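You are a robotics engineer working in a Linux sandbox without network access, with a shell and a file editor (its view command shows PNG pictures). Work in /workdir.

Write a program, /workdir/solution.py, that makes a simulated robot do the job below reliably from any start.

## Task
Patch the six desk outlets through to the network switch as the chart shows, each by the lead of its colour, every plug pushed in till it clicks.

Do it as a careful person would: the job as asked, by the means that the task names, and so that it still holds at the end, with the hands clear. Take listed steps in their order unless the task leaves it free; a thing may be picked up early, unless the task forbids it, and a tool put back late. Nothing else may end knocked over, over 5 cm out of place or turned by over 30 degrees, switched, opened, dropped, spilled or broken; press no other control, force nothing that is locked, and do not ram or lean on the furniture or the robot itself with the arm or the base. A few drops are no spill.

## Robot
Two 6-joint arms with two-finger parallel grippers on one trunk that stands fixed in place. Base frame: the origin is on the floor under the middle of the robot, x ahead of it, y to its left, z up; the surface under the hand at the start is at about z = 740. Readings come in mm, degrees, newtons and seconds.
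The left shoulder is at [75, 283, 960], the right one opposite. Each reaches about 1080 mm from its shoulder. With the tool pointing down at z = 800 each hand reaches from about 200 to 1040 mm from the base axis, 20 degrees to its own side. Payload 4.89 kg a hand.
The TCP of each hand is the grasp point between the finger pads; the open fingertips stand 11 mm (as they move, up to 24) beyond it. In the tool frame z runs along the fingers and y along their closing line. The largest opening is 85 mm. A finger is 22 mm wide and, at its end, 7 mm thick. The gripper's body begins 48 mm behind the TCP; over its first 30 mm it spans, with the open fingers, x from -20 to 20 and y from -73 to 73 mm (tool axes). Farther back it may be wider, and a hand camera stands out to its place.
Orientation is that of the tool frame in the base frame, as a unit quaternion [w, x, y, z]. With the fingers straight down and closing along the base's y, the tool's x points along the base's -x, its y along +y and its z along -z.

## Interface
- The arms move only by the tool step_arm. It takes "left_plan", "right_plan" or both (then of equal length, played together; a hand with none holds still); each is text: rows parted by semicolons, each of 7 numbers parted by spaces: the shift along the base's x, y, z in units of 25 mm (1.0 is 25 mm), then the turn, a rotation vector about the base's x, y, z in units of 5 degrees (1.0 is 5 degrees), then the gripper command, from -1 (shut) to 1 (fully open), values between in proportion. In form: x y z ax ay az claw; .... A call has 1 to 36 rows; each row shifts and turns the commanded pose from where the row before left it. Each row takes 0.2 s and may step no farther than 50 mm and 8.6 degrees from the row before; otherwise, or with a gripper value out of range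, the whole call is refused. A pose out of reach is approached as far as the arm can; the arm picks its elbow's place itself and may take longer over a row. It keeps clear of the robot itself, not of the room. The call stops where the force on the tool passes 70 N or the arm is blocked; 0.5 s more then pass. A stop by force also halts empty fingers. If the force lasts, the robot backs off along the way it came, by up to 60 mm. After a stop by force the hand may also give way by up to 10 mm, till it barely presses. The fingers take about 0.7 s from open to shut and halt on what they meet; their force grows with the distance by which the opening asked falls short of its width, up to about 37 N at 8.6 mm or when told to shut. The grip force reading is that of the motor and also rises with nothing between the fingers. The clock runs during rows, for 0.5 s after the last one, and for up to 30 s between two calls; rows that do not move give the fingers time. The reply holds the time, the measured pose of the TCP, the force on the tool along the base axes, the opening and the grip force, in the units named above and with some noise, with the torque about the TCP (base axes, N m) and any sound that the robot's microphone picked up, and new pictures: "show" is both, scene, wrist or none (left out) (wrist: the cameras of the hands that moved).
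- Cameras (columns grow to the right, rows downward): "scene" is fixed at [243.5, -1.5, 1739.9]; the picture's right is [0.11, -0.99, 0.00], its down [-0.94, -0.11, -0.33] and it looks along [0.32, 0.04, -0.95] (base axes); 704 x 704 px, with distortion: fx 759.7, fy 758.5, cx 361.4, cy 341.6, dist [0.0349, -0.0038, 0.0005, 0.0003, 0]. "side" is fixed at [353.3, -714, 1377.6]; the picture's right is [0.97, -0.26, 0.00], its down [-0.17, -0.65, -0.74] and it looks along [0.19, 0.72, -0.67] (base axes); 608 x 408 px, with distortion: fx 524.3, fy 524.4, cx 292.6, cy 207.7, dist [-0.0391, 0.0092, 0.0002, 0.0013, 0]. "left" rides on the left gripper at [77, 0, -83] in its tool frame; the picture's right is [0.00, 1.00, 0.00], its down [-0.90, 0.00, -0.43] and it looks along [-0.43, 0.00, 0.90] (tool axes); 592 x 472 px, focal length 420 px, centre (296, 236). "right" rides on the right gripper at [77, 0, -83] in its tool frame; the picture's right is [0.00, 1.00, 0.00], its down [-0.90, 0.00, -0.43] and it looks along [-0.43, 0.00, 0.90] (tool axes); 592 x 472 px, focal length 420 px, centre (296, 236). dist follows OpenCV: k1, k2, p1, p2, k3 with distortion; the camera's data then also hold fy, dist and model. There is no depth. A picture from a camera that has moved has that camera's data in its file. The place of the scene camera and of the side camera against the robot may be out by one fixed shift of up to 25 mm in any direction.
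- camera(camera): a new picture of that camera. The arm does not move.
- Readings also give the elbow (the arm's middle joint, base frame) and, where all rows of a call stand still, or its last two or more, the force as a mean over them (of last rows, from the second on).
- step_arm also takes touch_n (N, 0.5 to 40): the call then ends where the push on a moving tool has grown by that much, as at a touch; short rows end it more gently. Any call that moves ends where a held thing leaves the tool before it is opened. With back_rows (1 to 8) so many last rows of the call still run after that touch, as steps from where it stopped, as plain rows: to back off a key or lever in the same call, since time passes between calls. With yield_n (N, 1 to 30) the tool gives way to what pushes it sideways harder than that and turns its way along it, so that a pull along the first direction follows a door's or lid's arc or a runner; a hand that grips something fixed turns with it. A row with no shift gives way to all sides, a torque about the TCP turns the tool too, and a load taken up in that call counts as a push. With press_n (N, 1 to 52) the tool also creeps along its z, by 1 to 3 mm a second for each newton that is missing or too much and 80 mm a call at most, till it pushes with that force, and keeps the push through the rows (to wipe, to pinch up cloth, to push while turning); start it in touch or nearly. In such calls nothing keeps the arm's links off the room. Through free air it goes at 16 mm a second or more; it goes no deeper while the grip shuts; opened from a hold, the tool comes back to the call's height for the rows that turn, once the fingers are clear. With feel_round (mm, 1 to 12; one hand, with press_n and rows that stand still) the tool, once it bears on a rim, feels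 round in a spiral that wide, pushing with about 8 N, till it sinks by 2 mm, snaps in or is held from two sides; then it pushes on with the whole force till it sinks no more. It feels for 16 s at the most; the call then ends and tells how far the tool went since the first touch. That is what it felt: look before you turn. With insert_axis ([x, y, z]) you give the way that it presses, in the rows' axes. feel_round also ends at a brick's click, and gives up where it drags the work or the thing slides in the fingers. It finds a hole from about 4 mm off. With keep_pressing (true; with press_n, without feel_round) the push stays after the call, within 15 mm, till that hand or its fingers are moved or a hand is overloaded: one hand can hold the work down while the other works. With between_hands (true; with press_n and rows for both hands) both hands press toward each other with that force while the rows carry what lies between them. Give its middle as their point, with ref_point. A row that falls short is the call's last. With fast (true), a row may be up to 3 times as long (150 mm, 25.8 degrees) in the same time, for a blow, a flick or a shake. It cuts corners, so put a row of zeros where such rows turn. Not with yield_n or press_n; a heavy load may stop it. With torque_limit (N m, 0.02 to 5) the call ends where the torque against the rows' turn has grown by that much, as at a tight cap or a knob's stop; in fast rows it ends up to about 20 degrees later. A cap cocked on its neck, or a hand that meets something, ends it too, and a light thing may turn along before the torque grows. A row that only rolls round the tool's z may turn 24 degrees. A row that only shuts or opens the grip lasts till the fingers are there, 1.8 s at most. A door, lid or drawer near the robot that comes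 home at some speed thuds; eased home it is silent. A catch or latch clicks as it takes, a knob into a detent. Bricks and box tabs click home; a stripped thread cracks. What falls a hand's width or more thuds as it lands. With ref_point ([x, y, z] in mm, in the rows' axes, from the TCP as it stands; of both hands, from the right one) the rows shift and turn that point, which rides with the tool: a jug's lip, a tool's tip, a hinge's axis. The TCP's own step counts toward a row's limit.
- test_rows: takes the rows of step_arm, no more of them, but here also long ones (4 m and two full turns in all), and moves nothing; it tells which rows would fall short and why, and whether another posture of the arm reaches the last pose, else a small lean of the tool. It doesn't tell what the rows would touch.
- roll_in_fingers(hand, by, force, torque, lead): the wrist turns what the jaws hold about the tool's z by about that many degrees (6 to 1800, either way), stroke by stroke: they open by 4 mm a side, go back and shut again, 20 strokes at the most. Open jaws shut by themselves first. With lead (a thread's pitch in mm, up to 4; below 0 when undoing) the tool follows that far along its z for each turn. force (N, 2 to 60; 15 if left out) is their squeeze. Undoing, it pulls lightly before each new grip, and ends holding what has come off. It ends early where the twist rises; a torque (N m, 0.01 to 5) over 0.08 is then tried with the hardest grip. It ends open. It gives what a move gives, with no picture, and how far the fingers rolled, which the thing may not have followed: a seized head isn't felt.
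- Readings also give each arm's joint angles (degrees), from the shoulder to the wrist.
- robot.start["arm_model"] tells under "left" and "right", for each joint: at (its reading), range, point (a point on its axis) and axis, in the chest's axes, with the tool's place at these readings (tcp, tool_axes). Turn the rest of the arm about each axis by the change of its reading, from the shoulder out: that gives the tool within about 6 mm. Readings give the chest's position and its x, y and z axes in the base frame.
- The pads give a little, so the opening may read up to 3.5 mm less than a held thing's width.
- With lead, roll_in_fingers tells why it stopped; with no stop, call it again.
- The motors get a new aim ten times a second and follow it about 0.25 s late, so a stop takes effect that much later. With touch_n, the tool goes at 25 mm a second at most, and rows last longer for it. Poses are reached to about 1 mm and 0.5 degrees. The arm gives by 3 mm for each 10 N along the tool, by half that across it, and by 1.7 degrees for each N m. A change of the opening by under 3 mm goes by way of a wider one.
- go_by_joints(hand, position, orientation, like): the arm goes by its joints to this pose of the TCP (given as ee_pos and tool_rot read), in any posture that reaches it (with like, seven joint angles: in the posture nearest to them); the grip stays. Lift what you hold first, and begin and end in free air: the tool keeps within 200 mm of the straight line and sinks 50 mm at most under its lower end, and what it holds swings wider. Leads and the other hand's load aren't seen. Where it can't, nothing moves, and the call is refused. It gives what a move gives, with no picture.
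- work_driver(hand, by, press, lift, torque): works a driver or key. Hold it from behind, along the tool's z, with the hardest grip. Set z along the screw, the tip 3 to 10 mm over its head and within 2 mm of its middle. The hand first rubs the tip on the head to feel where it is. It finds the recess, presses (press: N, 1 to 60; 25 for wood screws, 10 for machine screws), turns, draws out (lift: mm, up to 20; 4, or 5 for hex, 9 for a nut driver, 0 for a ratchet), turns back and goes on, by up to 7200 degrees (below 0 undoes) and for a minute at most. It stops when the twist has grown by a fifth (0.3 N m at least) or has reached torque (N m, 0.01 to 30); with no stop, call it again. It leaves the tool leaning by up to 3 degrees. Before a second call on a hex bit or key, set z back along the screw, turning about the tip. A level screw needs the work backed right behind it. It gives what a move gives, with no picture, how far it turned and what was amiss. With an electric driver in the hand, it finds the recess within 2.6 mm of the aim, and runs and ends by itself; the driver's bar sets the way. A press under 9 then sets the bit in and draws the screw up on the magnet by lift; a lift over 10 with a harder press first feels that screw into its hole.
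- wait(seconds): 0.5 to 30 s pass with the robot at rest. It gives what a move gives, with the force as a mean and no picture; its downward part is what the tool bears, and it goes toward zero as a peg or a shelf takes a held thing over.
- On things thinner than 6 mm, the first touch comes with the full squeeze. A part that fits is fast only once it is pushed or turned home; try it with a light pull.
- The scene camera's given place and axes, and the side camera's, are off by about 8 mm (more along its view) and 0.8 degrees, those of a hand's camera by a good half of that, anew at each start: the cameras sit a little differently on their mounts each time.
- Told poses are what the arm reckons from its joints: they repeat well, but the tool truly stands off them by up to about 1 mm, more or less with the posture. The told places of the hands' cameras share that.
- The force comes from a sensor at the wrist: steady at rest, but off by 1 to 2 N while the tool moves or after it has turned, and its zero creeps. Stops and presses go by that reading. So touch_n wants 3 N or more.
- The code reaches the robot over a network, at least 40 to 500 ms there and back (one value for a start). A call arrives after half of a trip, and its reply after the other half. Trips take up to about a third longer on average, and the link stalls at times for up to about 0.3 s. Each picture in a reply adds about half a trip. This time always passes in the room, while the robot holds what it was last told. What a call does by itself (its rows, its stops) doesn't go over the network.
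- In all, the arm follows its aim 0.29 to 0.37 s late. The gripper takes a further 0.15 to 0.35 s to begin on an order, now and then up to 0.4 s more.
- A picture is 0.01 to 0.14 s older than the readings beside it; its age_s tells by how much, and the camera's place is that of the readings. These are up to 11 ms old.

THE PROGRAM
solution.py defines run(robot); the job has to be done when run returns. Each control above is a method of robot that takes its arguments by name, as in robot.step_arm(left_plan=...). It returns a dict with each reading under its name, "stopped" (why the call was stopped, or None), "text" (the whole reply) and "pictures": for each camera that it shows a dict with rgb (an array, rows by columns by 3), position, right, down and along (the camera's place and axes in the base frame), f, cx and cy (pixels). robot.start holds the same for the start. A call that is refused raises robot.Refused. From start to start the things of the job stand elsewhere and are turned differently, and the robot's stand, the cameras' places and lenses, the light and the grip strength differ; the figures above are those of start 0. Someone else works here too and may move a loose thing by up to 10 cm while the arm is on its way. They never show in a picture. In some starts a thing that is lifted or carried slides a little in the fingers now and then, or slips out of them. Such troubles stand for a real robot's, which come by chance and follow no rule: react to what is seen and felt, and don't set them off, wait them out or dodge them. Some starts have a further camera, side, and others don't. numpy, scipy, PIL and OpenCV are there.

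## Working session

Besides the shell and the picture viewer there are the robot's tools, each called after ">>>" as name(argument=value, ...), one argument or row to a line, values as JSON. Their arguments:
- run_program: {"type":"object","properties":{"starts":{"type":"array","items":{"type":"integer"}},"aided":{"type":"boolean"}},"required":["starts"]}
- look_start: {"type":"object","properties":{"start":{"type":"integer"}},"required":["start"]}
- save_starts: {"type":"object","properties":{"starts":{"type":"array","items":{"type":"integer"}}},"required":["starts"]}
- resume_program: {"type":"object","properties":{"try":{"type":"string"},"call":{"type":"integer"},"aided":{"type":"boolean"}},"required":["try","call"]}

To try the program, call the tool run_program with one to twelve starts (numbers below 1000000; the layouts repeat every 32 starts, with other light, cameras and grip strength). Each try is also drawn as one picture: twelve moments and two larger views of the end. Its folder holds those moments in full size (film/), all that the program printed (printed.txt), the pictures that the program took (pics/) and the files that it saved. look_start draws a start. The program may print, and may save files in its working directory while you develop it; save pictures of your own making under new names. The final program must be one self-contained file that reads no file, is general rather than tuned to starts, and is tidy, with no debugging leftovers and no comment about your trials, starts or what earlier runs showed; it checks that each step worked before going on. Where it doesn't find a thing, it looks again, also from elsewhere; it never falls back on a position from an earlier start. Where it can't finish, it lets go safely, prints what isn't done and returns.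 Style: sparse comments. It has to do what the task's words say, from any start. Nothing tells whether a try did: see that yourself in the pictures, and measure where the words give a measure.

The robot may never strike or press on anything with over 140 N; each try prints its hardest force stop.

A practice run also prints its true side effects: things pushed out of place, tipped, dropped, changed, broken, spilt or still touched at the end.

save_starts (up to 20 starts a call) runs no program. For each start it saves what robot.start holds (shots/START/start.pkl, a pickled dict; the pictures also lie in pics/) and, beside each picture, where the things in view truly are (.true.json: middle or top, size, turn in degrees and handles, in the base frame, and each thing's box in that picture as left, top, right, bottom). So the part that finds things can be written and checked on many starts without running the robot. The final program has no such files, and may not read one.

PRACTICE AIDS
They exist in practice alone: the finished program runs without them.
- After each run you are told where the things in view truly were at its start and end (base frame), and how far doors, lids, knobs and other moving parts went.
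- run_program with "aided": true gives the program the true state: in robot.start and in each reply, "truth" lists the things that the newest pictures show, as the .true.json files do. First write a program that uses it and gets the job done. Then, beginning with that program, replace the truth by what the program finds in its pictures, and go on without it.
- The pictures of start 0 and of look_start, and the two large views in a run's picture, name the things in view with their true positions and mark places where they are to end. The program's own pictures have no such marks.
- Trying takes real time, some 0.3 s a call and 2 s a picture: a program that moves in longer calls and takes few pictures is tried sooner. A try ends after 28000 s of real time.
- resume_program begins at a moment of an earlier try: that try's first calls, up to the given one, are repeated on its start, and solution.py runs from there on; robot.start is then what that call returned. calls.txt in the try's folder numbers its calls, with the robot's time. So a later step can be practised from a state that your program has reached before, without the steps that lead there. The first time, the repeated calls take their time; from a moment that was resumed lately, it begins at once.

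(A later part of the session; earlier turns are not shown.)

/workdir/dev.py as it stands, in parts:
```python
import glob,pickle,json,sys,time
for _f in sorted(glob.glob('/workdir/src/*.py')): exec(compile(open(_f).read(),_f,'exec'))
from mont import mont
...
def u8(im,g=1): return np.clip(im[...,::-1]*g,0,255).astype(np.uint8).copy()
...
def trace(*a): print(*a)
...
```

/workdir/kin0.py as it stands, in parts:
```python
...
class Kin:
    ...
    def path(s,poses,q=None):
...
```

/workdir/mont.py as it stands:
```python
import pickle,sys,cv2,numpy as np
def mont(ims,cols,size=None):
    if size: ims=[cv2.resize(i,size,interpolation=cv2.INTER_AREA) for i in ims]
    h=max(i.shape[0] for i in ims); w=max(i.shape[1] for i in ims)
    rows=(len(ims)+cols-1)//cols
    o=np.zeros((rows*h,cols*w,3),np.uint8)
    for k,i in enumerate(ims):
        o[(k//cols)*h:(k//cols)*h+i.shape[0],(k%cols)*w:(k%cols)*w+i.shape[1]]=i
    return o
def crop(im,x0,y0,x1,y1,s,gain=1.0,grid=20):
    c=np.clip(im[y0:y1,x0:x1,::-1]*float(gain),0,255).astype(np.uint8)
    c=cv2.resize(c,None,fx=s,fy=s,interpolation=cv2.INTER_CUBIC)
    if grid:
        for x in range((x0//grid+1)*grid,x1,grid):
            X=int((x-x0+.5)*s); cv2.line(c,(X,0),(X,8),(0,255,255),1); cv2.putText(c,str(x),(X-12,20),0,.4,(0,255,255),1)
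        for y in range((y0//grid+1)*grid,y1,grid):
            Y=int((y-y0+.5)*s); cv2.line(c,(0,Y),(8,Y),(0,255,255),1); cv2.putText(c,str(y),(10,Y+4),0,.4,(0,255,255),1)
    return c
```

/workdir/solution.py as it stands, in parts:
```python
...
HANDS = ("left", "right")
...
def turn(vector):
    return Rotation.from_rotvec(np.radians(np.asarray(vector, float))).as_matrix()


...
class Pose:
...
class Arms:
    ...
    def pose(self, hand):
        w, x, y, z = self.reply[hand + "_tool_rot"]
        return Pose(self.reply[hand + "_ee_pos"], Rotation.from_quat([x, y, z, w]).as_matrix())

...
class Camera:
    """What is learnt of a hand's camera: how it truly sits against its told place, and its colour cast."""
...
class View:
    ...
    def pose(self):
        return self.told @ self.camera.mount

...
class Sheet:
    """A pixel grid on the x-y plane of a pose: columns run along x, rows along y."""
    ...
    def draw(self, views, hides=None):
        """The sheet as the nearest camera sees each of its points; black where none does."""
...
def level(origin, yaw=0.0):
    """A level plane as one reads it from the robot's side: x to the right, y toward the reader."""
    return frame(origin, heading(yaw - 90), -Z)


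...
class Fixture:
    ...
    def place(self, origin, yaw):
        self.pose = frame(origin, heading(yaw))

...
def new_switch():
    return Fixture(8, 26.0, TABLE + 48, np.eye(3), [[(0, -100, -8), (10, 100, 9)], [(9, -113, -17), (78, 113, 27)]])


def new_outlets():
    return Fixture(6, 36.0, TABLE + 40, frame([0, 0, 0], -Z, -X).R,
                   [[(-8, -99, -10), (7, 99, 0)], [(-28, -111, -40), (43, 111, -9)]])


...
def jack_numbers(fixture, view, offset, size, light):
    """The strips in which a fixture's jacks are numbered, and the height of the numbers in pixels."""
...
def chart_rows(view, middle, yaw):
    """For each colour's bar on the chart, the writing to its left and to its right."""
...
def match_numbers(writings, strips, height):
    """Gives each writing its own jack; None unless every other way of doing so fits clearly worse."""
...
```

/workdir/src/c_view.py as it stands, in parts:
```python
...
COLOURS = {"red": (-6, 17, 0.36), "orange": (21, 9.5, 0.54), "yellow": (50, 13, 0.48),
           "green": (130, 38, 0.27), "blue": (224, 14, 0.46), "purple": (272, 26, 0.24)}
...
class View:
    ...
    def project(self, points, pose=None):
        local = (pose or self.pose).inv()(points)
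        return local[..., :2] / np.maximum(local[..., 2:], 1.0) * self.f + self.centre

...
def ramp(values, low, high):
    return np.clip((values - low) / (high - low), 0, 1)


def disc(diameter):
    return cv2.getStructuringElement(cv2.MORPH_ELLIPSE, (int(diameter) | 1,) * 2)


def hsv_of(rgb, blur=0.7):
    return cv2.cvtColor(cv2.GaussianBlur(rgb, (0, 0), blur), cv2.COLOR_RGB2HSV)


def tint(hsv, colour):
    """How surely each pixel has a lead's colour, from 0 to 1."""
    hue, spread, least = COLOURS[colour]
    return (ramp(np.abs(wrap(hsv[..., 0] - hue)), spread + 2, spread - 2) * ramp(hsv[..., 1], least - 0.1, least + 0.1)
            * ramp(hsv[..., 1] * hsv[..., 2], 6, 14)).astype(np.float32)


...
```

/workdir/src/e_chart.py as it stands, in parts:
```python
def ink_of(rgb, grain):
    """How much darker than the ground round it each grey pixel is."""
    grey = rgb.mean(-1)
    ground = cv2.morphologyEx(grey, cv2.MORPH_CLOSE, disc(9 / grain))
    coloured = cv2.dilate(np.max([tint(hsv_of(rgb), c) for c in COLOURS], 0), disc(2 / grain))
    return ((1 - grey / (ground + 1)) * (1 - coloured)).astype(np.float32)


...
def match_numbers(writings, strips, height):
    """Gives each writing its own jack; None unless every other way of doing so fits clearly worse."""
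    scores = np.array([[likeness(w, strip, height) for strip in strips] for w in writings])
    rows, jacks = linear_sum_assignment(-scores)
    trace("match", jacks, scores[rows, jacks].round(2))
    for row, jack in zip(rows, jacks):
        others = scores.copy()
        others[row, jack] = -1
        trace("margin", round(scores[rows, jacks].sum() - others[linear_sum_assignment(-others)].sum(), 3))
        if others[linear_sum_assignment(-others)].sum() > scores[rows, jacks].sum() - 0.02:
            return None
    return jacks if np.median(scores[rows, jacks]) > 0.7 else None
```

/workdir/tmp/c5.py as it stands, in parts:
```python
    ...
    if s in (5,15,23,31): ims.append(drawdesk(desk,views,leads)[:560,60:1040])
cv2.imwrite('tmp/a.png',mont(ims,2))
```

>>> run_program(
  starts=[0,1,5,13,15,19,25,26],
)

```text
start 0: the program ran to its end; ended at 63 s after 21 calls; force stops 0; side effects: none; picture: runs/009_start0/film.png
truly, at the start (base frame, mm): patch lead middle [685.0, -78.0, 743.0]; patch plug middle [693.0, 187.0, 745.0], turned 178.0 degrees; patch plug middle [677.0, -343.0, 745.0], turned -2.0 degrees; patch lead middle [447.0, -78.0, 743.0]; patch plug middle [458.0, 187.0, 745.0], turned 178.0 degrees; patch plug middle [439.0, -342.0, 745.0], turned -2.0 degrees; patch lead middle [671.0, 7.0, 743.0]; patch plug middle [681.0, 272.0, 745.0], turned 178.0 degrees; patch plug middle [662.0, -258.0, 745.0], turned -2.0 degrees; patch lead middle [565.0, 20.0, 744.0]; patch plug middle [596.0, 278.0, 745.0], turned 179.0 degrees; patch plug middle [450.0, -207.0, 750.0], turned -47.0 degrees; patch lead middle [608.0, -57.0, 743.0]; patch plug middle [621.0, 208.0, 745.0], turned 176.0 degrees; patch plug middle [588.0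, -321.0, 745.0], turned -4.0 degrees; patch lead middle [527.0, -34.0, 743.0]
truly, at the end (base frame, mm): patch lead middle [685.0, -78.0, 743.0]; patch plug middle [693.0, 187.0, 745.0], turned 178.0 degrees; patch plug middle [677.0, -343.0, 745.0], turned -2.0 degrees; patch lead middle [447.0, -78.0, 743.0]; patch plug middle [458.0, 187.0, 745.0], turned 178.0 degrees; patch plug middle [439.0, -342.0, 745.0], turned -2.0 degrees; patch lead middle [671.0, 7.0, 743.0]; patch plug middle [681.0, 272.0, 745.0], turned 178.0 degrees; patch plug middle [662.0, -258.0, 745.0], turned -2.0 degrees; patch lead middle [565.0, 20.0, 744.0]; patch plug middle [596.0, 278.0, 745.0], turned 179.0 degrees; patch plug middle [450.0, -207.0, 750.0], turned -47.0 degrees; patch lead middle [608.0, -57.0, 743.0]; patch plug middle [621.0, 208.0, 745.0], turned 176.0 degrees; patch plug middle [588.0, -321.0, 745.0], turned -4.0 degrees; patch lead middle [527.0, -34.0, 743.0]
coarse 1 [710.75 126.06 788.  ] [ 726. -184.  780.]
gauge [704.61 124.12 785.8   -0.07  -2.16  -3.1   -4.83  -0.15   0.11  -0.05] 39 39 0.26573968516897917
True
gauge [ 734.68 -184.99  779.59    0.01    1.04    3.09    1.45   -0.26   -0.13   -0.21] 30 30 0.20346091557736273
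True

start 1: the program ran to its end; ended at 69 s after 21 calls; force stops 0; side effects: none; picture: runs/009_start1/film.png
truly, at the start (base frame, mm): patch lead middle [735.0, -148.0, 743.0]; patch plug middle [740.0, 117.0, 745.0], turned 179.0 degrees; patch plug middle [731.0, -413.0, 745.0], turned -1.0 degrees; patch lead middle [594.0, -149.0, 746.0]; patch plug middle [616.0, 114.0, 746.0], turned -176.0 degrees; patch plug middle [552.0, -409.0, 745.0], turned -6.0 degrees; patch lead middle [656.0, -137.0, 744.0]; patch plug middle [647.0, 128.0, 745.0], turned -179.0 degrees; patch plug middle [673.0, -401.0, 745.0], turned 2.0 degrees; patch lead middle [625.0, -97.0, 744.0]; patch plug middle [603.0, 165.0, 745.0], turned -176.0 degrees; patch plug middle [615.0, -361.0, 745.0], turned -10.0 degrees; patch lead middle [678.0, -60.0, 745.0]; patch plug middle [705.0, 204.0, 745.0], turned 173.0 degrees; patch plug middle [657.0, -323.0, 747.0], turned 0.0 degrees; patch lead middle [613.0, -149.0, 743.0]
truly, at the end (base frame, mm): patch lead middle [735.0, -148.0, 743.0]; patch plug middle [740.0, 117.0, 745.0], turned 179.0 degrees; patch plug middle [731.0, -413.0, 745.0], turned -1.0 degrees; patch lead middle [594.0, -149.0, 746.0]; patch plug middle [616.0, 114.0, 746.0], turned -176.0 degrees; patch plug middle [552.0, -409.0, 745.0], turned -6.0 degrees; patch lead middle [656.0, -137.0, 744.0]; patch plug middle [647.0, 128.0, 745.0], turned -179.0 degrees; patch plug middle [673.0, -401.0, 745.0], turned 2.0 degrees; patch lead middle [625.0, -97.0, 744.0]; patch plug middle [603.0, 165.0, 745.0], turned -176.0 degrees; patch plug middle [615.0, -361.0, 745.0], turned -10.0 degrees; patch lead middle [678.0, -60.0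, 745.0]; patch plug middle [705.0, 204.0, 745.0], turned 173.0 degrees; patch plug middle [657.0, -323.0, 747.0], turned 0.0 degrees; patch lead middle [613.0, -149.0, 743.0]
coarse 1 [754.75  69.31 788.  ] [ 782. -232.  780.]
gauge [754.38  75.06 785.99  -0.13   2.57   2.57  -1.48   0.04   0.49  -0.12] 40 40 0.1547171683357113
True
gauge [ 784.66 -234.76  779.46    0.14   -1.94    1.1    -8.55    0.14   -0.03    0.04] 30 30 0.22416256639836807
True

start 5: the program ran to its end; ended at 68 s after 19 calls; force stops 0; side effects: none; picture: runs/009_start5/film.png
truly, at the start (base frame, mm): patch lead middle [724.0, -74.0, 744.0]; patch plug middle [758.0, 189.0, 745.0], turned 173.0 degrees; patch plug middle [674.0, -333.0, 746.0], turned -21.0 degrees; patch lead middle [521.0, -148.0, 743.0]; patch plug middle [523.0, 117.0, 745.0], turned 180.0 degrees; patch plug middle [520.0, -413.0, 745.0], turned 0.0 degrees; patch lead middle [792.0, -72.0, 743.0]; patch plug middle [823.0, 189.0, 745.0], turned -180.0 degrees; patch plug middle [739.0, -330.0, 745.0], turned -9.0 degrees; patch lead middle [775.0, -199.0, 744.0]; patch plug middle [775.0, 66.0, 745.0], turned 178.0 degrees; patch plug middle [782.0, -464.0, 745.0], turned 0.0 degrees; patch lead middle [702.0, -172.0, 743.0]; patch plug middle [711.0, 93.0, 745.0], turned 178.0 degrees; patch plug middle [693.0, -436.0, 745.0], turned -4.0 degrees; patch lead middle [624.0, -199.0, 743.0]
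truly, at the end (base frame, mm): patch lead middle [724.0, -74.0, 744.0]; patch plug middle [758.0, 189.0, 745.0], turned 173.0 degrees; patch plug middle [674.0, -333.0, 746.0], turned -21.0 degrees; patch lead middle [521.0, -148.0, 743.0]; patch plug middle [523.0, 117.0, 745.0], turned 180.0 degrees; patch plug middle [520.0, -413.0, 745.0], turned 0.0 degrees; patch lead middle [792.0, -72.0, 743.0]; patch plug middle [823.0, 189.0, 745.0], turned -180.0 degrees; patch plug middle [739.0, -330.0, 745.0], turned -9.0 degrees; patch lead middle [775.0, -199.0, 744.0]; patch plug middle [775.0, 66.0, 745.0], turned 178.0 degrees; patch plug middle [782.0, -464.0, 745.0], turned 0.0 degrees; patch lead middle [702.0, -172.0, 743.0]; patch plug middle [711.0, 93.0, 745.0], turned 178.0 degrees; patch plug middle [693.0, -436.0, 745.0], turned -4.0 degrees; patch lead middle [624.0, -199.0, 743.0]
coarse 1 [809.5  17.5 788. ] [ 830. -286.  780.]
gauge [803.76  25.78 785.8    0.16   3.37  -2.     1.12   0.06   0.48  -0.08] 39 39 0.20413274595885733
True
gauge [ 834.34 -285.01  780.07    0.12    3.32    0.06  -14.46    0.11   -0.07   -0.61] 30 30 0.21090864672542223
True
skip green

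start 13: the program ran to its end; ended at 62 s after 21 calls; force stops 0; side effects: none; picture: runs/009_start13/film.png
truly, at the start (base frame, mm): patch lead middle [720.0, 67.0, 743.0]; patch plug middle [713.0, 332.0, 745.0], turned -178.0 degrees; patch plug middle [729.0, -198.0, 745.0], turned 3.0 degrees; patch lead middle [583.0, 72.0, 743.0]; patch plug middle [623.0, 334.0, 745.0], turned 172.0 degrees; patch plug middle [546.0, -190.0, 750.0], turned -8.0 degrees; patch lead middle [684.0, -39.0, 744.0]; patch plug middle [703.0, 224.0, 746.0], turned -179.0 degrees; patch plug middle [650.0, -301.0, 745.0], turned -6.0 degrees; patch lead middle [615.0, 21.0, 743.0]; patch plug middle [615.0, 285.0, 751.0], turned -180.0 degrees; patch plug middle [612.0, -245.0, 745.0], turned -1.0 degrees; patch lead middle [701.0, -4.0, 744.0]; patch plug middle [671.0, 259.0, 745.0], turned -174.0 degrees; patch plug middle [713.0, -268.0, 745.0], turned 0.0 degrees; patch lead middle [506.0, -37.0, 743.0]
truly, at the end (base frame, mm): patch lead middle [720.0, 67.0, 743.0]; patch plug middle [713.0, 332.0, 745.0], turned -178.0 degrees; patch plug middle [729.0, -198.0, 745.0], turned 3.0 degrees; patch lead middle [583.0, 72.0, 743.0]; patch plug middle [623.0, 334.0, 745.0], turned 172.0 degrees; patch plug middle [546.0, -190.0, 750.0], turned -8.0 degrees; patch lead middle [684.0, -39.0, 744.0]; patch plug middle [703.0, 224.0, 746.0], turned -179.0 degrees; patch plug middle [650.0, -301.0, 745.0], turned -6.0 degrees; patch lead middle [615.0, 21.0, 743.0]; patch plug middle [615.0, 285.0, 751.0], turned -180.0 degrees; patch plug middle [612.0, -245.0, 745.0], turned -1.0 degrees; patch lead middle [701.0, -4.0, 744.0]; patch plug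 middle [671.0, 259.0, 745.0], turned -174.0 degrees; patch plug middle [713.0, -268.0, 745.0], turned 0.0 degrees; patch lead middle [506.0, -37.0, 743.0]
coarse 1 [759.   171.63 788.  ] [ 774. -134.  780.]
gauge [754.46 175.44 786.45   0.04   2.47  -1.38 -10.83  -0.05  -0.     0.21] 40 40 0.1508373866292237
True
gauge [ 784.18 -135.04  779.58    0.33   -0.35    6.04   -6.66   -0.04   -0.11    0.09] 30 30 0.1971860733748463
True

start 15: the program ran to its end; ended at 68 s after 21 calls; force stops 0; side effects: none; picture: runs/009_start15/film.png
truly, at the start (base frame, mm): patch lead middle [670.0, 29.0, 746.0]; patch plug middle [692.0, 294.0, 747.0], turned 53.0 degrees; patch plug middle [651.0, -236.0, 747.0], turned -97.0 degrees; patch lead middle [402.0, 4.0, 743.0]; patch plug middle [447.0, 266.0, 745.0], turned 170.0 degrees; patch plug middle [358.0, -257.0, 745.0], turned -10.0 degrees; patch lead middle [667.0, 75.0, 745.0]; patch plug middle [645.0, 337.0, 745.0], turned -173.0 degrees; patch plug middle [666.0, -189.0, 745.0], turned -3.0 degrees; patch lead middle [673.0, 131.0, 745.0]; patch plug middle [658.0, 394.0, 745.0], turned -177.0 degrees; patch plug middle [699.0, -132.0, 745.0], turned 8.0 degrees; patch lead middle [603.0, 87.0, 743.0]; patch plug middle [580.0, 352.0, 745.0], turned -175.0 degrees; patch plug middle [625.0, -176.0, 745.0], turned 5.0 degrees; patch lead middle [479.0, 100.0, 743.0]
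truly, at the end (base frame, mm): patch lead middle [670.0, 29.0, 746.0]; patch plug middle [692.0, 294.0, 747.0], turned 53.0 degrees; patch plug middle [651.0, -236.0, 747.0], turned -97.0 degrees; patch lead middle [402.0, 4.0, 743.0]; patch plug middle [447.0, 266.0, 745.0], turned 170.0 degrees; patch plug middle [358.0, -257.0, 745.0], turned -10.0 degrees; patch lead middle [667.0, 75.0, 745.0]; patch plug middle [645.0, 337.0, 745.0], turned -173.0 degrees; patch plug middle [666.0, -189.0, 745.0], turned -3.0 degrees; patch lead middle [673.0, 131.0, 745.0]; patch plug middle [658.0, 394.0, 745.0], turned -177.0 degrees; patch plug middle [699.0, -132.0, 745.0], turned 8.0 degrees; patch lead middle [603.0, 87.0, 743.0]; patch plug middle [580.0, 352.0, 745.0], turned -175.0 degrees; patch plug middle [625.0, -176.0, 745.0], turned 5.0 degrees; patch lead middle [479.0, 100.0, 743.0]
coarse 1 [712.5  225.62 788.  ] [736. -84. 780.]
gauge [704.18 225.26 786.05   0.1    0.46  -2.22  -3.7    0.33   0.04  -0.39] 39 39 0.20973502163591334
True
gauge [734.57 -84.83 779.73   0.16  -1.59  -0.74 -12.78   0.16   0.09   0.02] 30 30 0.22917588428577182
True

start 19: the program ran to its end; ended at 70 s after 21 calls; force stops 0; side effects: none; picture: runs/009_start19/film.png
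truly, at the start (base frame, mm): patch lead middle [594.0, -40.0, 743.0]; patch plug middle [618.0, 225.0, 745.0], turned 176.0 degrees; patch plug middle [561.0, -303.0, 745.0], turned -7.0 degrees; patch lead middle [545.0, 94.0, 743.0]; patch plug middle [544.0, 359.0, 745.0], turned -180.0 degrees; patch plug middle [547.0, -171.0, 745.0], turned 0.0 degrees; patch lead middle [685.0, -28.0, 743.0]; patch plug middle [726.0, 234.0, 745.0], turned 172.0 degrees; patch plug middle [643.0, -290.0, 745.0], turned -10.0 degrees; patch lead middle [587.0, 32.0, 745.0]; patch plug middle [581.0, 296.0, 745.0], turned 0.0 degrees; patch plug middle [596.0, -233.0, 745.0], turned -180.0 degrees; patch lead middle [726.0, 87.0, 743.0]; patch plug middle [743.0, 352.0, 745.0], turned 176.0 degrees; patch plug middle [709.0, -177.0, 745.0], turned -4.0 degrees; patch lead middle [639.0, 86.0, 743.0]
truly, at the end (base frame, mm): patch lead middle [594.0, -40.0, 743.0]; patch plug middle [618.0, 225.0, 745.0], turned 176.0 degrees; patch plug middle [561.0, -303.0, 745.0], turned -7.0 degrees; patch lead middle [545.0, 94.0, 743.0]; patch plug middle [544.0, 359.0, 745.0], turned -180.0 degrees; patch plug middle [547.0, -171.0, 745.0], turned 0.0 degrees; patch lead middle [685.0, -28.0, 743.0]; patch plug middle [726.0, 234.0, 745.0], turned 172.0 degrees; patch plug middle [643.0, -290.0, 745.0], turned -10.0 degrees; patch lead middle [587.0, 32.0, 745.0]; patch plug middle [581.0, 296.0, 745.0], turned 0.0 degrees; patch plug middle [596.0, -233.0, 745.0], turned -180.0 degrees; patch lead middle [726.0, 87.0, 743.0]; patch plug middle [743.0, 352.0, 745.0], turned 176.0 degrees; patch plug middle [709.0, -177.0, 745.0], turned -4.0 degrees; patch lead middle [639.0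, 86.0, 743.0]
coarse 1 [756.5  172.88 788.  ] [ 784. -142.  780.]
gauge [754.11 174.63 786.44   0.     2.31   0.87   6.13   0.15   0.02   0.36] 39 39 0.19101193175968315
True
gauge [ 784.43 -135.02  779.75    0.06    0.32   -5.32   -4.32   -0.35    0.75   -0.31] 30 30 0.28741177805047574
True

start 25: the program ran to its end; ended at 63 s after 19 calls; force stops 0; side effects: none; picture: runs/009_start25/film.png
truly, at the start (base frame, mm): patch lead middle [680.0, -132.0, 761.0]; patch plug middle [775.0, -249.0, 780.0], turned -168.0 degrees; patch plug middle [588.0, -275.0, 747.0], turned -35.0 degrees; patch lead middle [479.0, -26.0, 743.0]; patch plug middle [458.0, 238.0, 745.0], turned -175.0 degrees; patch plug middle [501.0, -290.0, 745.0], turned 5.0 degrees; patch lead middle [744.0, -21.0, 743.0]; patch plug middle [738.0, 244.0, 745.0], turned -179.0 degrees; patch plug middle [750.0, -286.0, 745.0], turned 1.0 degrees; patch lead middle [609.0, 8.0, 743.0]; patch plug middle [603.0, 273.0, 745.0], turned -176.0 degrees; patch plug middle [609.0, -257.0, 745.0], turned 0.0 degrees; patch lead middle [685.0, 6.0, 743.0]; patch plug middle [671.0, 271.0, 745.0], turned -177.0 degrees; patch plug middle [697.0, -259.0, 745.0], turned 3.0 degrees; patch lead middle [536.0, 30.0, 743.0]
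truly, at the end (base frame, mm): patch lead middle [680.0, -132.0, 761.0]; patch plug middle [775.0, -249.0, 780.0], turned -168.0 degrees; patch plug middle [588.0, -275.0, 747.0], turned -35.0 degrees; patch lead middle [479.0, -26.0, 743.0]; patch plug middle [458.0, 238.0, 745.0], turned -175.0 degrees; patch plug middle [501.0, -290.0, 745.0], turned 5.0 degrees; patch lead middle [744.0, -21.0, 743.0]; patch plug middle [738.0, 244.0, 745.0], turned -179.0 degrees; patch plug middle [750.0, -286.0, 745.0], turned 1.0 degrees; patch lead middle [609.0, 8.0, 743.0]; patch plug middle [603.0, 273.0, 745.0], turned -176.0 degrees; patch plug middle [609.0, -257.0, 745.0], turned 0.0 degrees; patch lead middle [685.0, 6.0, 743.0]; patch plug middle [671.0, 271.0, 745.0], turned -177.0 degrees; patch plug middle [697.0, -259.0, 745.0], turned 3.0 degrees; patch lead middle [536.0, 30.0, 743.0]
coarse 1 [759.75 176.31 788.  ] [ 786. -132.  780.]
gauge [752.37 175.11 786.06   0.1   -3.03  -4.15   4.22   0.11   0.36  -0.22] 39 39 0.27416069528832177
True
gauge [ 784.19 -134.86  778.97    0.21   -1.96   -3.94   -1.5     0.21   -0.08    0.19] 27 27 0.26089757934136404
True
skip red

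start 26: the program ran to its end; ended at 72 s after 21 calls; force stops 0; side effects: none; picture: runs/009_start26/film.png
truly, at the start (base frame, mm): patch lead middle [582.0, -140.0, 743.0]; patch plug middle [622.0, 122.0, 745.0], turned 171.0 degrees; patch plug middle [539.0, -400.0, 745.0], turned -3.0 degrees; patch lead middle [520.0, -111.0, 743.0]; patch plug middle [534.0, 153.0, 745.0], turned 176.0 degrees; patch plug middle [503.0, -375.0, 745.0], turned -3.0 degrees; patch lead middle [736.0, -106.0, 744.0]; patch plug middle [719.0, 156.0, 745.0], turned -167.0 degrees; patch plug middle [727.0, -370.0, 745.0], turned -1.0 degrees; patch lead middle [614.0, -81.0, 745.0]; patch plug middle [596.0, 181.0, 746.0], turned -173.0 degrees; patch plug middle [611.0, -345.0, 745.0], turned 2.0 degrees; patch lead middle [751.0, -17.0, 747.0]; patch plug middle [758.0, 247.0, 745.0], turned -177.0 degrees; patch plug middle [760.0, -277.0, 777.0], turned 10.0 degrees; patch lead middle [560.0, -144.0, 746.0]
truly, at the end (base frame, mm): patch lead middle [582.0, -140.0, 743.0]; patch plug middle [622.0, 122.0, 745.0], turned 171.0 degrees; patch plug middle [539.0, -400.0, 745.0], turned -3.0 degrees; patch lead middle [520.0, -111.0, 743.0]; patch plug middle [534.0, 153.0, 745.0], turned 176.0 degrees; patch plug middle [503.0, -375.0, 745.0], turned -3.0 degrees; patch lead middle [736.0, -106.0, 744.0]; patch plug middle [719.0, 156.0, 745.0], turned -167.0 degrees; patch plug middle [727.0, -370.0, 745.0], turned -1.0 degrees; patch lead middle [614.0, -81.0, 745.0]; patch plug middle [596.0, 181.0, 746.0], turned -173.0 degrees; patch plug middle [611.0, -345.0, 745.0], turned 2.0 degrees; patch lead middle [751.0, -17.0, 747.0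]; patch plug middle [758.0, 247.0, 745.0], turned -177.0 degrees; patch plug middle [760.0, -277.0, 777.0], turned 10.0 degrees; patch lead middle [560.0, -144.0, 746.0]
coarse 1 [761.75  73.44 788.  ] [ 774. -232.  780.]
gauge [753.52  73.68 784.89  -0.22  -0.55  -4.87  -7.19   0.05   0.08   0.3 ] 39 39 0.18603777439124455
True
gauge [ 784.58 -235.42  779.97   -0.16   -2.21    4.29   -2.75   -0.39    0.03   -0.14] 30 30 0.23684150499811826
True
```

```bash
cd /workdir && head -13 runs/006_start0/printed.txt | cut -c1-220; tail -42 runs/007_start0/solution.py | head -24 | cut -c1-200
cat >> dev.py <<'E'
S9=[0,1,5,13,15,19,25,26]
def load9(s):
    meta,P=pickle.load(open(f'/workdir/runs/009_start{s}/log.pkl','rb'))
    cams={h:Camera() for h in HANDS}
    for h in HANDS: p,R,c=meta['mount'][h]; cams[h].mount=Pose(p,R); cams[h].cast=c
    sw,ou=new_switch(),new_outlets(); sw.place(*meta['fix']['left']); ou.place(*meta['fix']['right'])
    return meta,[{h:View(p[h],cams[h]) for h in p} for p in P],sw,ou
E
cat > tmp/c6.py <<'E'
import sys; sys.path.insert(0,'/workdir')
from dev import *
ims=[]
for s in S9:
    meta,V,sw,ou=load9(s); t=time.time()
    mid=(sw.pose.p+ou.pose.p)/2
    rows=chart_rows(V[6]['right'],np.array([mid[0]+130,mid[1],936]),0)
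    ps=jack_numbers(sw,V[1]['left'],[23,0,26],(12,15),True); os_=jack_numbers(ou,V[1]['right'],[-17,0,-9],(18,9),False)
    print(s,list(rows),ps[1],os_[1])
    if len(rows)==6: print(match_numbers([r[0] for r in rows.values()],*os_),match_numbers([r[1] for r in rows.values()],*ps),time.time()-t)
    if s in (5,15,25):
        sh=Sheet(level([mid[0]+130,mid[1],936], 0) @ Pose(R=turn([-75, 0, 0])), (-330, 330), (-170, 150), 1.0)
        ims+=[u8(sh.draw([V[6]['right']])),mont([u8(np.repeat(np.clip(x,0,1)[...,None],3,-1),255) for x in (np.hstack(ps[0]),np.hstack(os_[0]))],1)]
cv2.imwrite('tmp/a.png',mont(ims,2))
E
python3 tmp/c6.py | tr '\n' ' ' | sed 's/margin//g; s/ \([0-9]*\) \[.red/\n\1 [red/g'
```

```text
t=3.4 ('left', [-0.7, -0.2, 0.1], [-2.6, 0.4, 3.7], 25.2) ('right', [0.2, -1.1, 0.5], [2.6, -2.2, -3.2], 26.0) None []
t=4.7 ('left', [0.4, -0.0, 0.0], [-3.1, 0.6, 4.4], 25.2) ('right', [-0.3, 0.7, -1.1], [2.9, -1.9, -3.2], 26.0) None []
t=6.5 ('left', [0.2, 0.1, 0.1], [-3.5, -0.2, 4.0], 13.7) ('right', [-0.1, -0.1, -0.1], [2.6, -2.1, -3.5], 13.7) None []
t=7.9 ('left', [0.1, -0.4, -0.3], [-3.6, -1.1, 2.2], 13.7) ('right', [-0.1, -0.1, 0.3], [2.9, -1.6, -3.8], 13.7) None []
t=9.6 ('left', [-0.5, 0.7, 0.4], [-2.8, -0.4, 3.8], 13.7) ('right', [0.0, 0.1, 0.2], [3.4, -2.6, -3.5], 13.7) None []
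t=11.8 ('left', [0.4, -0.0, -0.1], [-1.8, -0.1, 2.0], 13.7) ('right', [-0.2, -0.5, 0.0], [1.0, -2.2, -2.3], 13.7) None []
t=15.3 ('left', [-0.8, 0.3, -0.4], [-0.1, 0.6, 0.8], 13.7) ('right', [0.8, 0.6, -0.6], [0.3, 1.1, -0.5], 13.7) None []
t=17.0 ('left', [-0.2, -0.2, -0.4], [0.3, 0.3, 0.6], 13.7) ('right', [-0.0, 0.3, -1.0], [0.2, 1.2, 0.1], 13.7) None []
t=19.9 ('left', [-5.2, -0.2, -0.9], [-14.6, -0.2, 0.3], 13.7) None []
right t=30.8 aim [ 708.  -239.1  816.9] err [ -0.8   1.6 -15. ] [-0.2 -8.6  0.2] F [0.7, 2.3, 0.5] open 13.7 stopped in row 2 (right hand): it sank and bears again, or is held from two sides; the commanded pose is now th
['the right tool went since the first touch: [-0.3, 1.5, -8.3]']
t=32.9 ('left', [0.0, 0.0, 0.0], [-0.4, -0.2, -0.8], 21.6) ('right', [0.0, 0.0, 0.0], [0.6, 1.6, 0.3], 21.3) None []
t=34.2 ('left', [0.3, -0.1, -0.1], [0.6, -1.2, -0.4], 21.6) ('right', [0.0, 0.3, -0.7], [0.9, 1.6, -0.3], 21.3) None []
    s.last=s.r.step_arm(**pl,**kw); s.log.append(s.last)
    print('t=%.1f'%s.last['clock'],*[(h,(s.pose(h)[0]-T[h][0]).round(1).tolist(),s.last[h+'_wrist_force'],s.last[h+'_opening']) for h in T],s.last['stopped'],heard(s.last))
def heard(r): return [l for l in r['text'].split('\n') if 'heard' in l or 'went since' in l]
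R0.go2=go2
UP=np.array([0,0,1.])
def flat(c,yaw):
    F=frame([np.cos(np.radians(yaw)),np.sin(np.radians(yaw)),0],UP); return np.array(c)+7*F[:,0],F
import builtins
def run(robot):
    a=R0(robot)
    P_=builtins.print
    builtins.print=lambda *x,**k:None
    tau=40
    GL=hold(0,False);GR=hold(tau,True,0)
    ol,Fl=flat([621,208,745],86);orr,Fr=flat([588,-321,745],-94)
    a.go2({'left':tool(ol+60*UP,Fl,GL),'right':tool(orr+60*UP,Fr,GR)},{'left':-.4,'right':-.4})
    a.go2({'left':tool(ol,Fl,GL),'right':tool(orr,Fr,GR)})
    a.go2({'left':tool(ol,Fl,GL),'right':tool(orr,Fr,GR)},{'left':-1,'right':-1},hold=4,show='wrist')
    a.go2({'left':tool([520,170,900],frame([1,1,0],UP),GL),'right':tool([520,-270,900],frame([-1,-1,0],UP),GR)})
    FS=frame([1,0,0],UP);FO=frame([0,0,-1],[-1,0,0])
    P=np.array([704,34,788.]);O=np.array([731,-238,780.])
    def at(d,s,n,**kw):
        a.go2({'left':tool(P+FS@[d,s,n],FS,GL),'right':tool(O+FO@[d,s,n],FO,GR)},**kw)
        out=[]
0 ['red', 'orange', 'yellow', 'green', 'blue', 'purple'] 64.0 38.0 match [2 1 4 0 3 5] [0.52 0.53 0.63 0.5  0.58 0.39]  0.052  0.019 match [2 7 0 5 6 1] [0.83 0.77 0.72 0.66 0.74 0.7 ]  0.217  0.08  0.013 None None 2.616518020629883
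1 [red', 'orange', 'yellow', 'green', 'blue', 'purple'] 65.0 39.0 match [2 1 4 0 3 5] [0.51 0.57 0.64 0.53 0.61 0.4 ]  0.053  0.028  0.028  0.053  0.028  0.084 match [2 7 0 5 6 1] [0.84 0.8  0.72 0.65 0.74 0.68]  0.216  0.059  0.031  0.059  0.031  0.111 None [2 7 0 5 6 1] 1.442326307296753
5 [red', 'orange', 'yellow', 'green', 'blue', 'purple'] 63.5 39.0 match [2 1 4 0 3 5] [0.53 0.57 0.61 0.51 0.63 0.41]  0.057  0.017 match [2 7 6 5 0 1] [0.84 0.78 0.82 0.66 0.65 0.69]  0.235  0.074  0.005 None None 1.3690168857574463
13 [red', 'orange', 'yellow', 'green', 'blue', 'purple'] 63.0 38.0 match [2 1 4 0 3 5] [0.52 0.55 0.6  0.51 0.59 0.39]  0.079  0.031  0.021  0.079  0.021  0.099 match [2 7 0 5 6 1] [0.84 0.77 0.72 0.67 0.74 0.72]  0.244  0.094  0.018 None None 2.0819039344787598
15 [red', 'orange', 'yellow', 'green', 'blue', 'purple'] 64.0 39.0 match [2 1 4 0 3 5] [0.52 0.58 0.63 0.52 0.6  0.41]  0.044  0.007 match [2 7 0 5 6 1] [0.84 0.79 0.72 0.66 0.75 0.7 ]  0.209  0.067  0.016 None None 1.579066276550293
19 [red', 'orange', 'yellow', 'green', 'blue', 'purple'] 63.0 39.0 match [2 1 4 0 3 5] [0.51 0.57 0.62 0.5  0.63 0.38]  0.047  0.031  0.021  0.047  0.021  0.066 match [2 7 0 5 6 1] [0.81 0.75 0.7  0.63 0.74 0.69]  0.181  0.07  0.012 None None 1.396803379058838
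25 [red', 'orange', 'yellow', 'green', 'blue', 'purple'] 62.0 39.0 match [1 0 4 2 3 5] [0.51 0.55 0.63 0.32 0.6  0.4 ]  0.001 match [2 7 6 5 0 1] [0.85 0.76 0.81 0.65 0.64 0.72]  0.215  0.082  0.007 None None 2.652495861053467
26 [red', 'orange', 'yellow', 'green', 'blue', 'purple'] 63.5 38.0 match [2 4 1 0 3 5] [0.53 0.48 0.59 0.53 0.6  0.39]  0.095  0.02 match [2 7 0 5 6 1] [0.85 0.78 0.73 0.67 0.73 0.7 ]  0.211  0.08  0.01 None None 2.1081464290618896 
```

View /workdir/tmp/a.png

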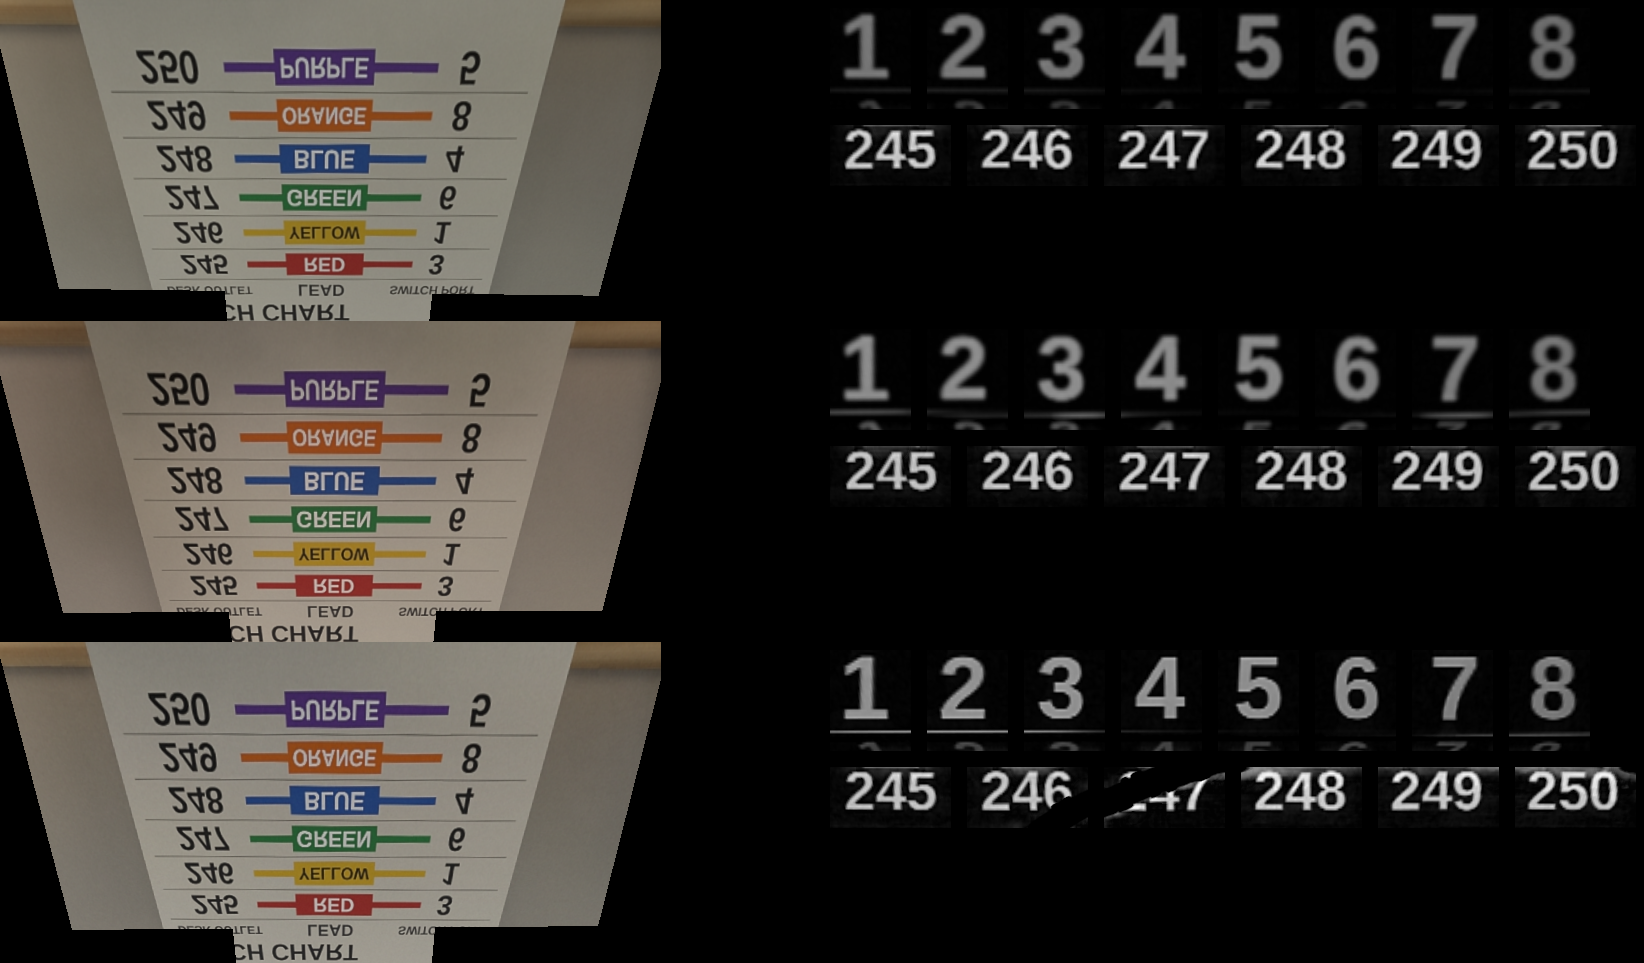

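```bash
cd /workdir && sed -i 's/turn(\[-75, 0, 0\])/turn([75, 0, 0])/' src/e_chart.py tmp/c6.py && sed -i 's/\[23,0,26\],(12,15)/[26,0,26],(12,13)/; s/\[-17,0,-9\],(18,9)/[-15.5,0,-9],(18,8)/' tmp/c6.py && python3 tmp/c6.py | tr '\n' ' ' | sed "s/margin//g; s/ \([0-9]*\) \[.red/\n\1 [red/g; s/\[.*purple.\]//"; python3 - <<'E'
import cv2
im=cv2.imread('/workdir/tmp/a.png'); cv2.imwrite('/workdir/tmp/a.png',im[640:])
E
```

```text
0  63.5 38.0 match [0 4 1 2 3 5] [0.97 0.53 0.96 0.97 0.96 0.97]  0.095  0.119  0.095  0.495  0.106  0.429 match [2 7 0 5 3 4] [0.97 0.98 0.98 0.98 0.97 0.96]  0.249  0.257  0.385  0.209  0.39  0.209 [0 4 1 2 3 5] [2 7 0 5 3 4] 1.8886303901672363 
```

View /workdir/tmp/a.png

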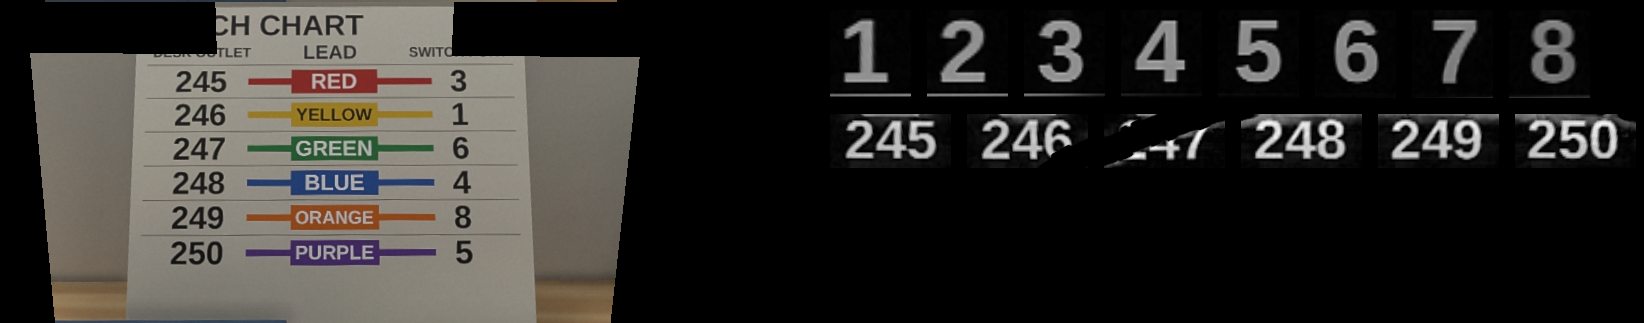

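```bash
cd /workdir && python3 - <<'E'
s=open('src/e_chart.py').read()
s=s.replace('''    coloured = cv2.dilate(np.max([tint(hsv_of(rgb), c) for c in COLOURS], 0), disc(2 / grain))
''','''    chroma = np.ptp(cv2.GaussianBlur(rgb, (0, 0), 0.6 / grain), axis=-1) / (ground + 1)
    coloured = cv2.dilate(ramp(chroma, 0.25, 0.35), disc(2 / grain))
''').replace('''    trace("match", jacks, scores[rows, jacks].round(2))
''','''    trace("match", jacks, scores[rows, jacks].min())
''').replace('''        trace("margin", round(scores[rows, jacks].sum() - others[linear_sum_assignment(-others)].sum(), 3))
''','').replace('turn([75, 0, 0])','turn([69, 0, 0])')
open('src/e_chart.py','w').write(s)
E
sed -i 's/print(s,list(rows),ps\[1\],os_\[1\])/print(s,len(rows))/' tmp/c6.py;  python3 tmp/c6.py | paste - - - - | cut -c1-170
cat > tmp/c7.py <<'E'
import sys; sys.path.insert(0,'/workdir')
from dev import *
ims=[]
for s,ks in ((0,(0,4)),(15,(0,4)),(19,(4,)),(26,(1,)),(13,(2,4))):
    meta,V,sw,ou=load9(s)
    for k in ks:
        c,pl=meta['plugs'][k]
        for h in HANDS:
            for o in (0,1):
                v=V[meta['n']+2*k+o][h]; u,w=v.project(pl[h][0]).round().astype(int)
                im=cv2.resize(u8(v.rgb[w-50:w+50,u-40:u+40],1.2),None,fx=2.8,fy=2.8,interpolation=cv2.INTER_CUBIC); cv2.putText(im,f'{s} {c[0]} {h[0]}',(2,14),0,.5,(255,255,255)); ims.append(im)
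cv2.imwrite('tmp/a.png',mont(ims,8))
E
python3 tmp/c7.py
```

```text
0 6	match [0 4 1 2 3 5] 0.9689708	match [2 7 0 5 3 4] 0.9751063	[0 4 1 2 3 5] [2 7 0 5 3 4] 2.0749926567077637
1 6	match [0 4 1 2 3 5] 0.95681167	match [2 7 0 5 3 4] 0.97681797	[0 4 1 2 3 5] [2 7 0 5 3 4] 1.444960355758667
5 6	match [0 4 1 2 3 5] 0.9600706	match [2 7 0 5 3 4] 0.9723622	[0 4 1 2 3 5] [2 7 0 5 3 4] 1.4857230186462402
13 6	match [0 4 1 2 3 5] 0.94786227	match [2 7 0 5 3 4] 0.96931905	[0 4 1 2 3 5] [2 7 0 5 3 4] 1.4116358757019043
15 6	match [0 4 1 2 3 5] 0.96162397	match [2 7 0 5 3 4] 0.97837293	[0 4 1 2 3 5] [2 7 0 5 3 4] 1.3596913814544678
19 6	match [0 4 1 2 3 5] 0.92180926	match [2 7 0 5 3 4] 0.9840442	[0 4 1 2 3 5] [2 7 0 5 3 4] 1.3531067371368408
25 6	match [0 4 1 2 3 5] 0.5282003	match [2 7 0 5 3 4] 0.9901363	[0 4 1 2 3 5] [2 7 0 5 3 4] 1.3731327056884766
26 6	match [0 4 1 2 3 5] 0.5418684	match [2 7 0 5 3 4] 0.9615416	[0 4 1 2 3 5] [2 7 0 5 3 4] 1.191598653793335
```

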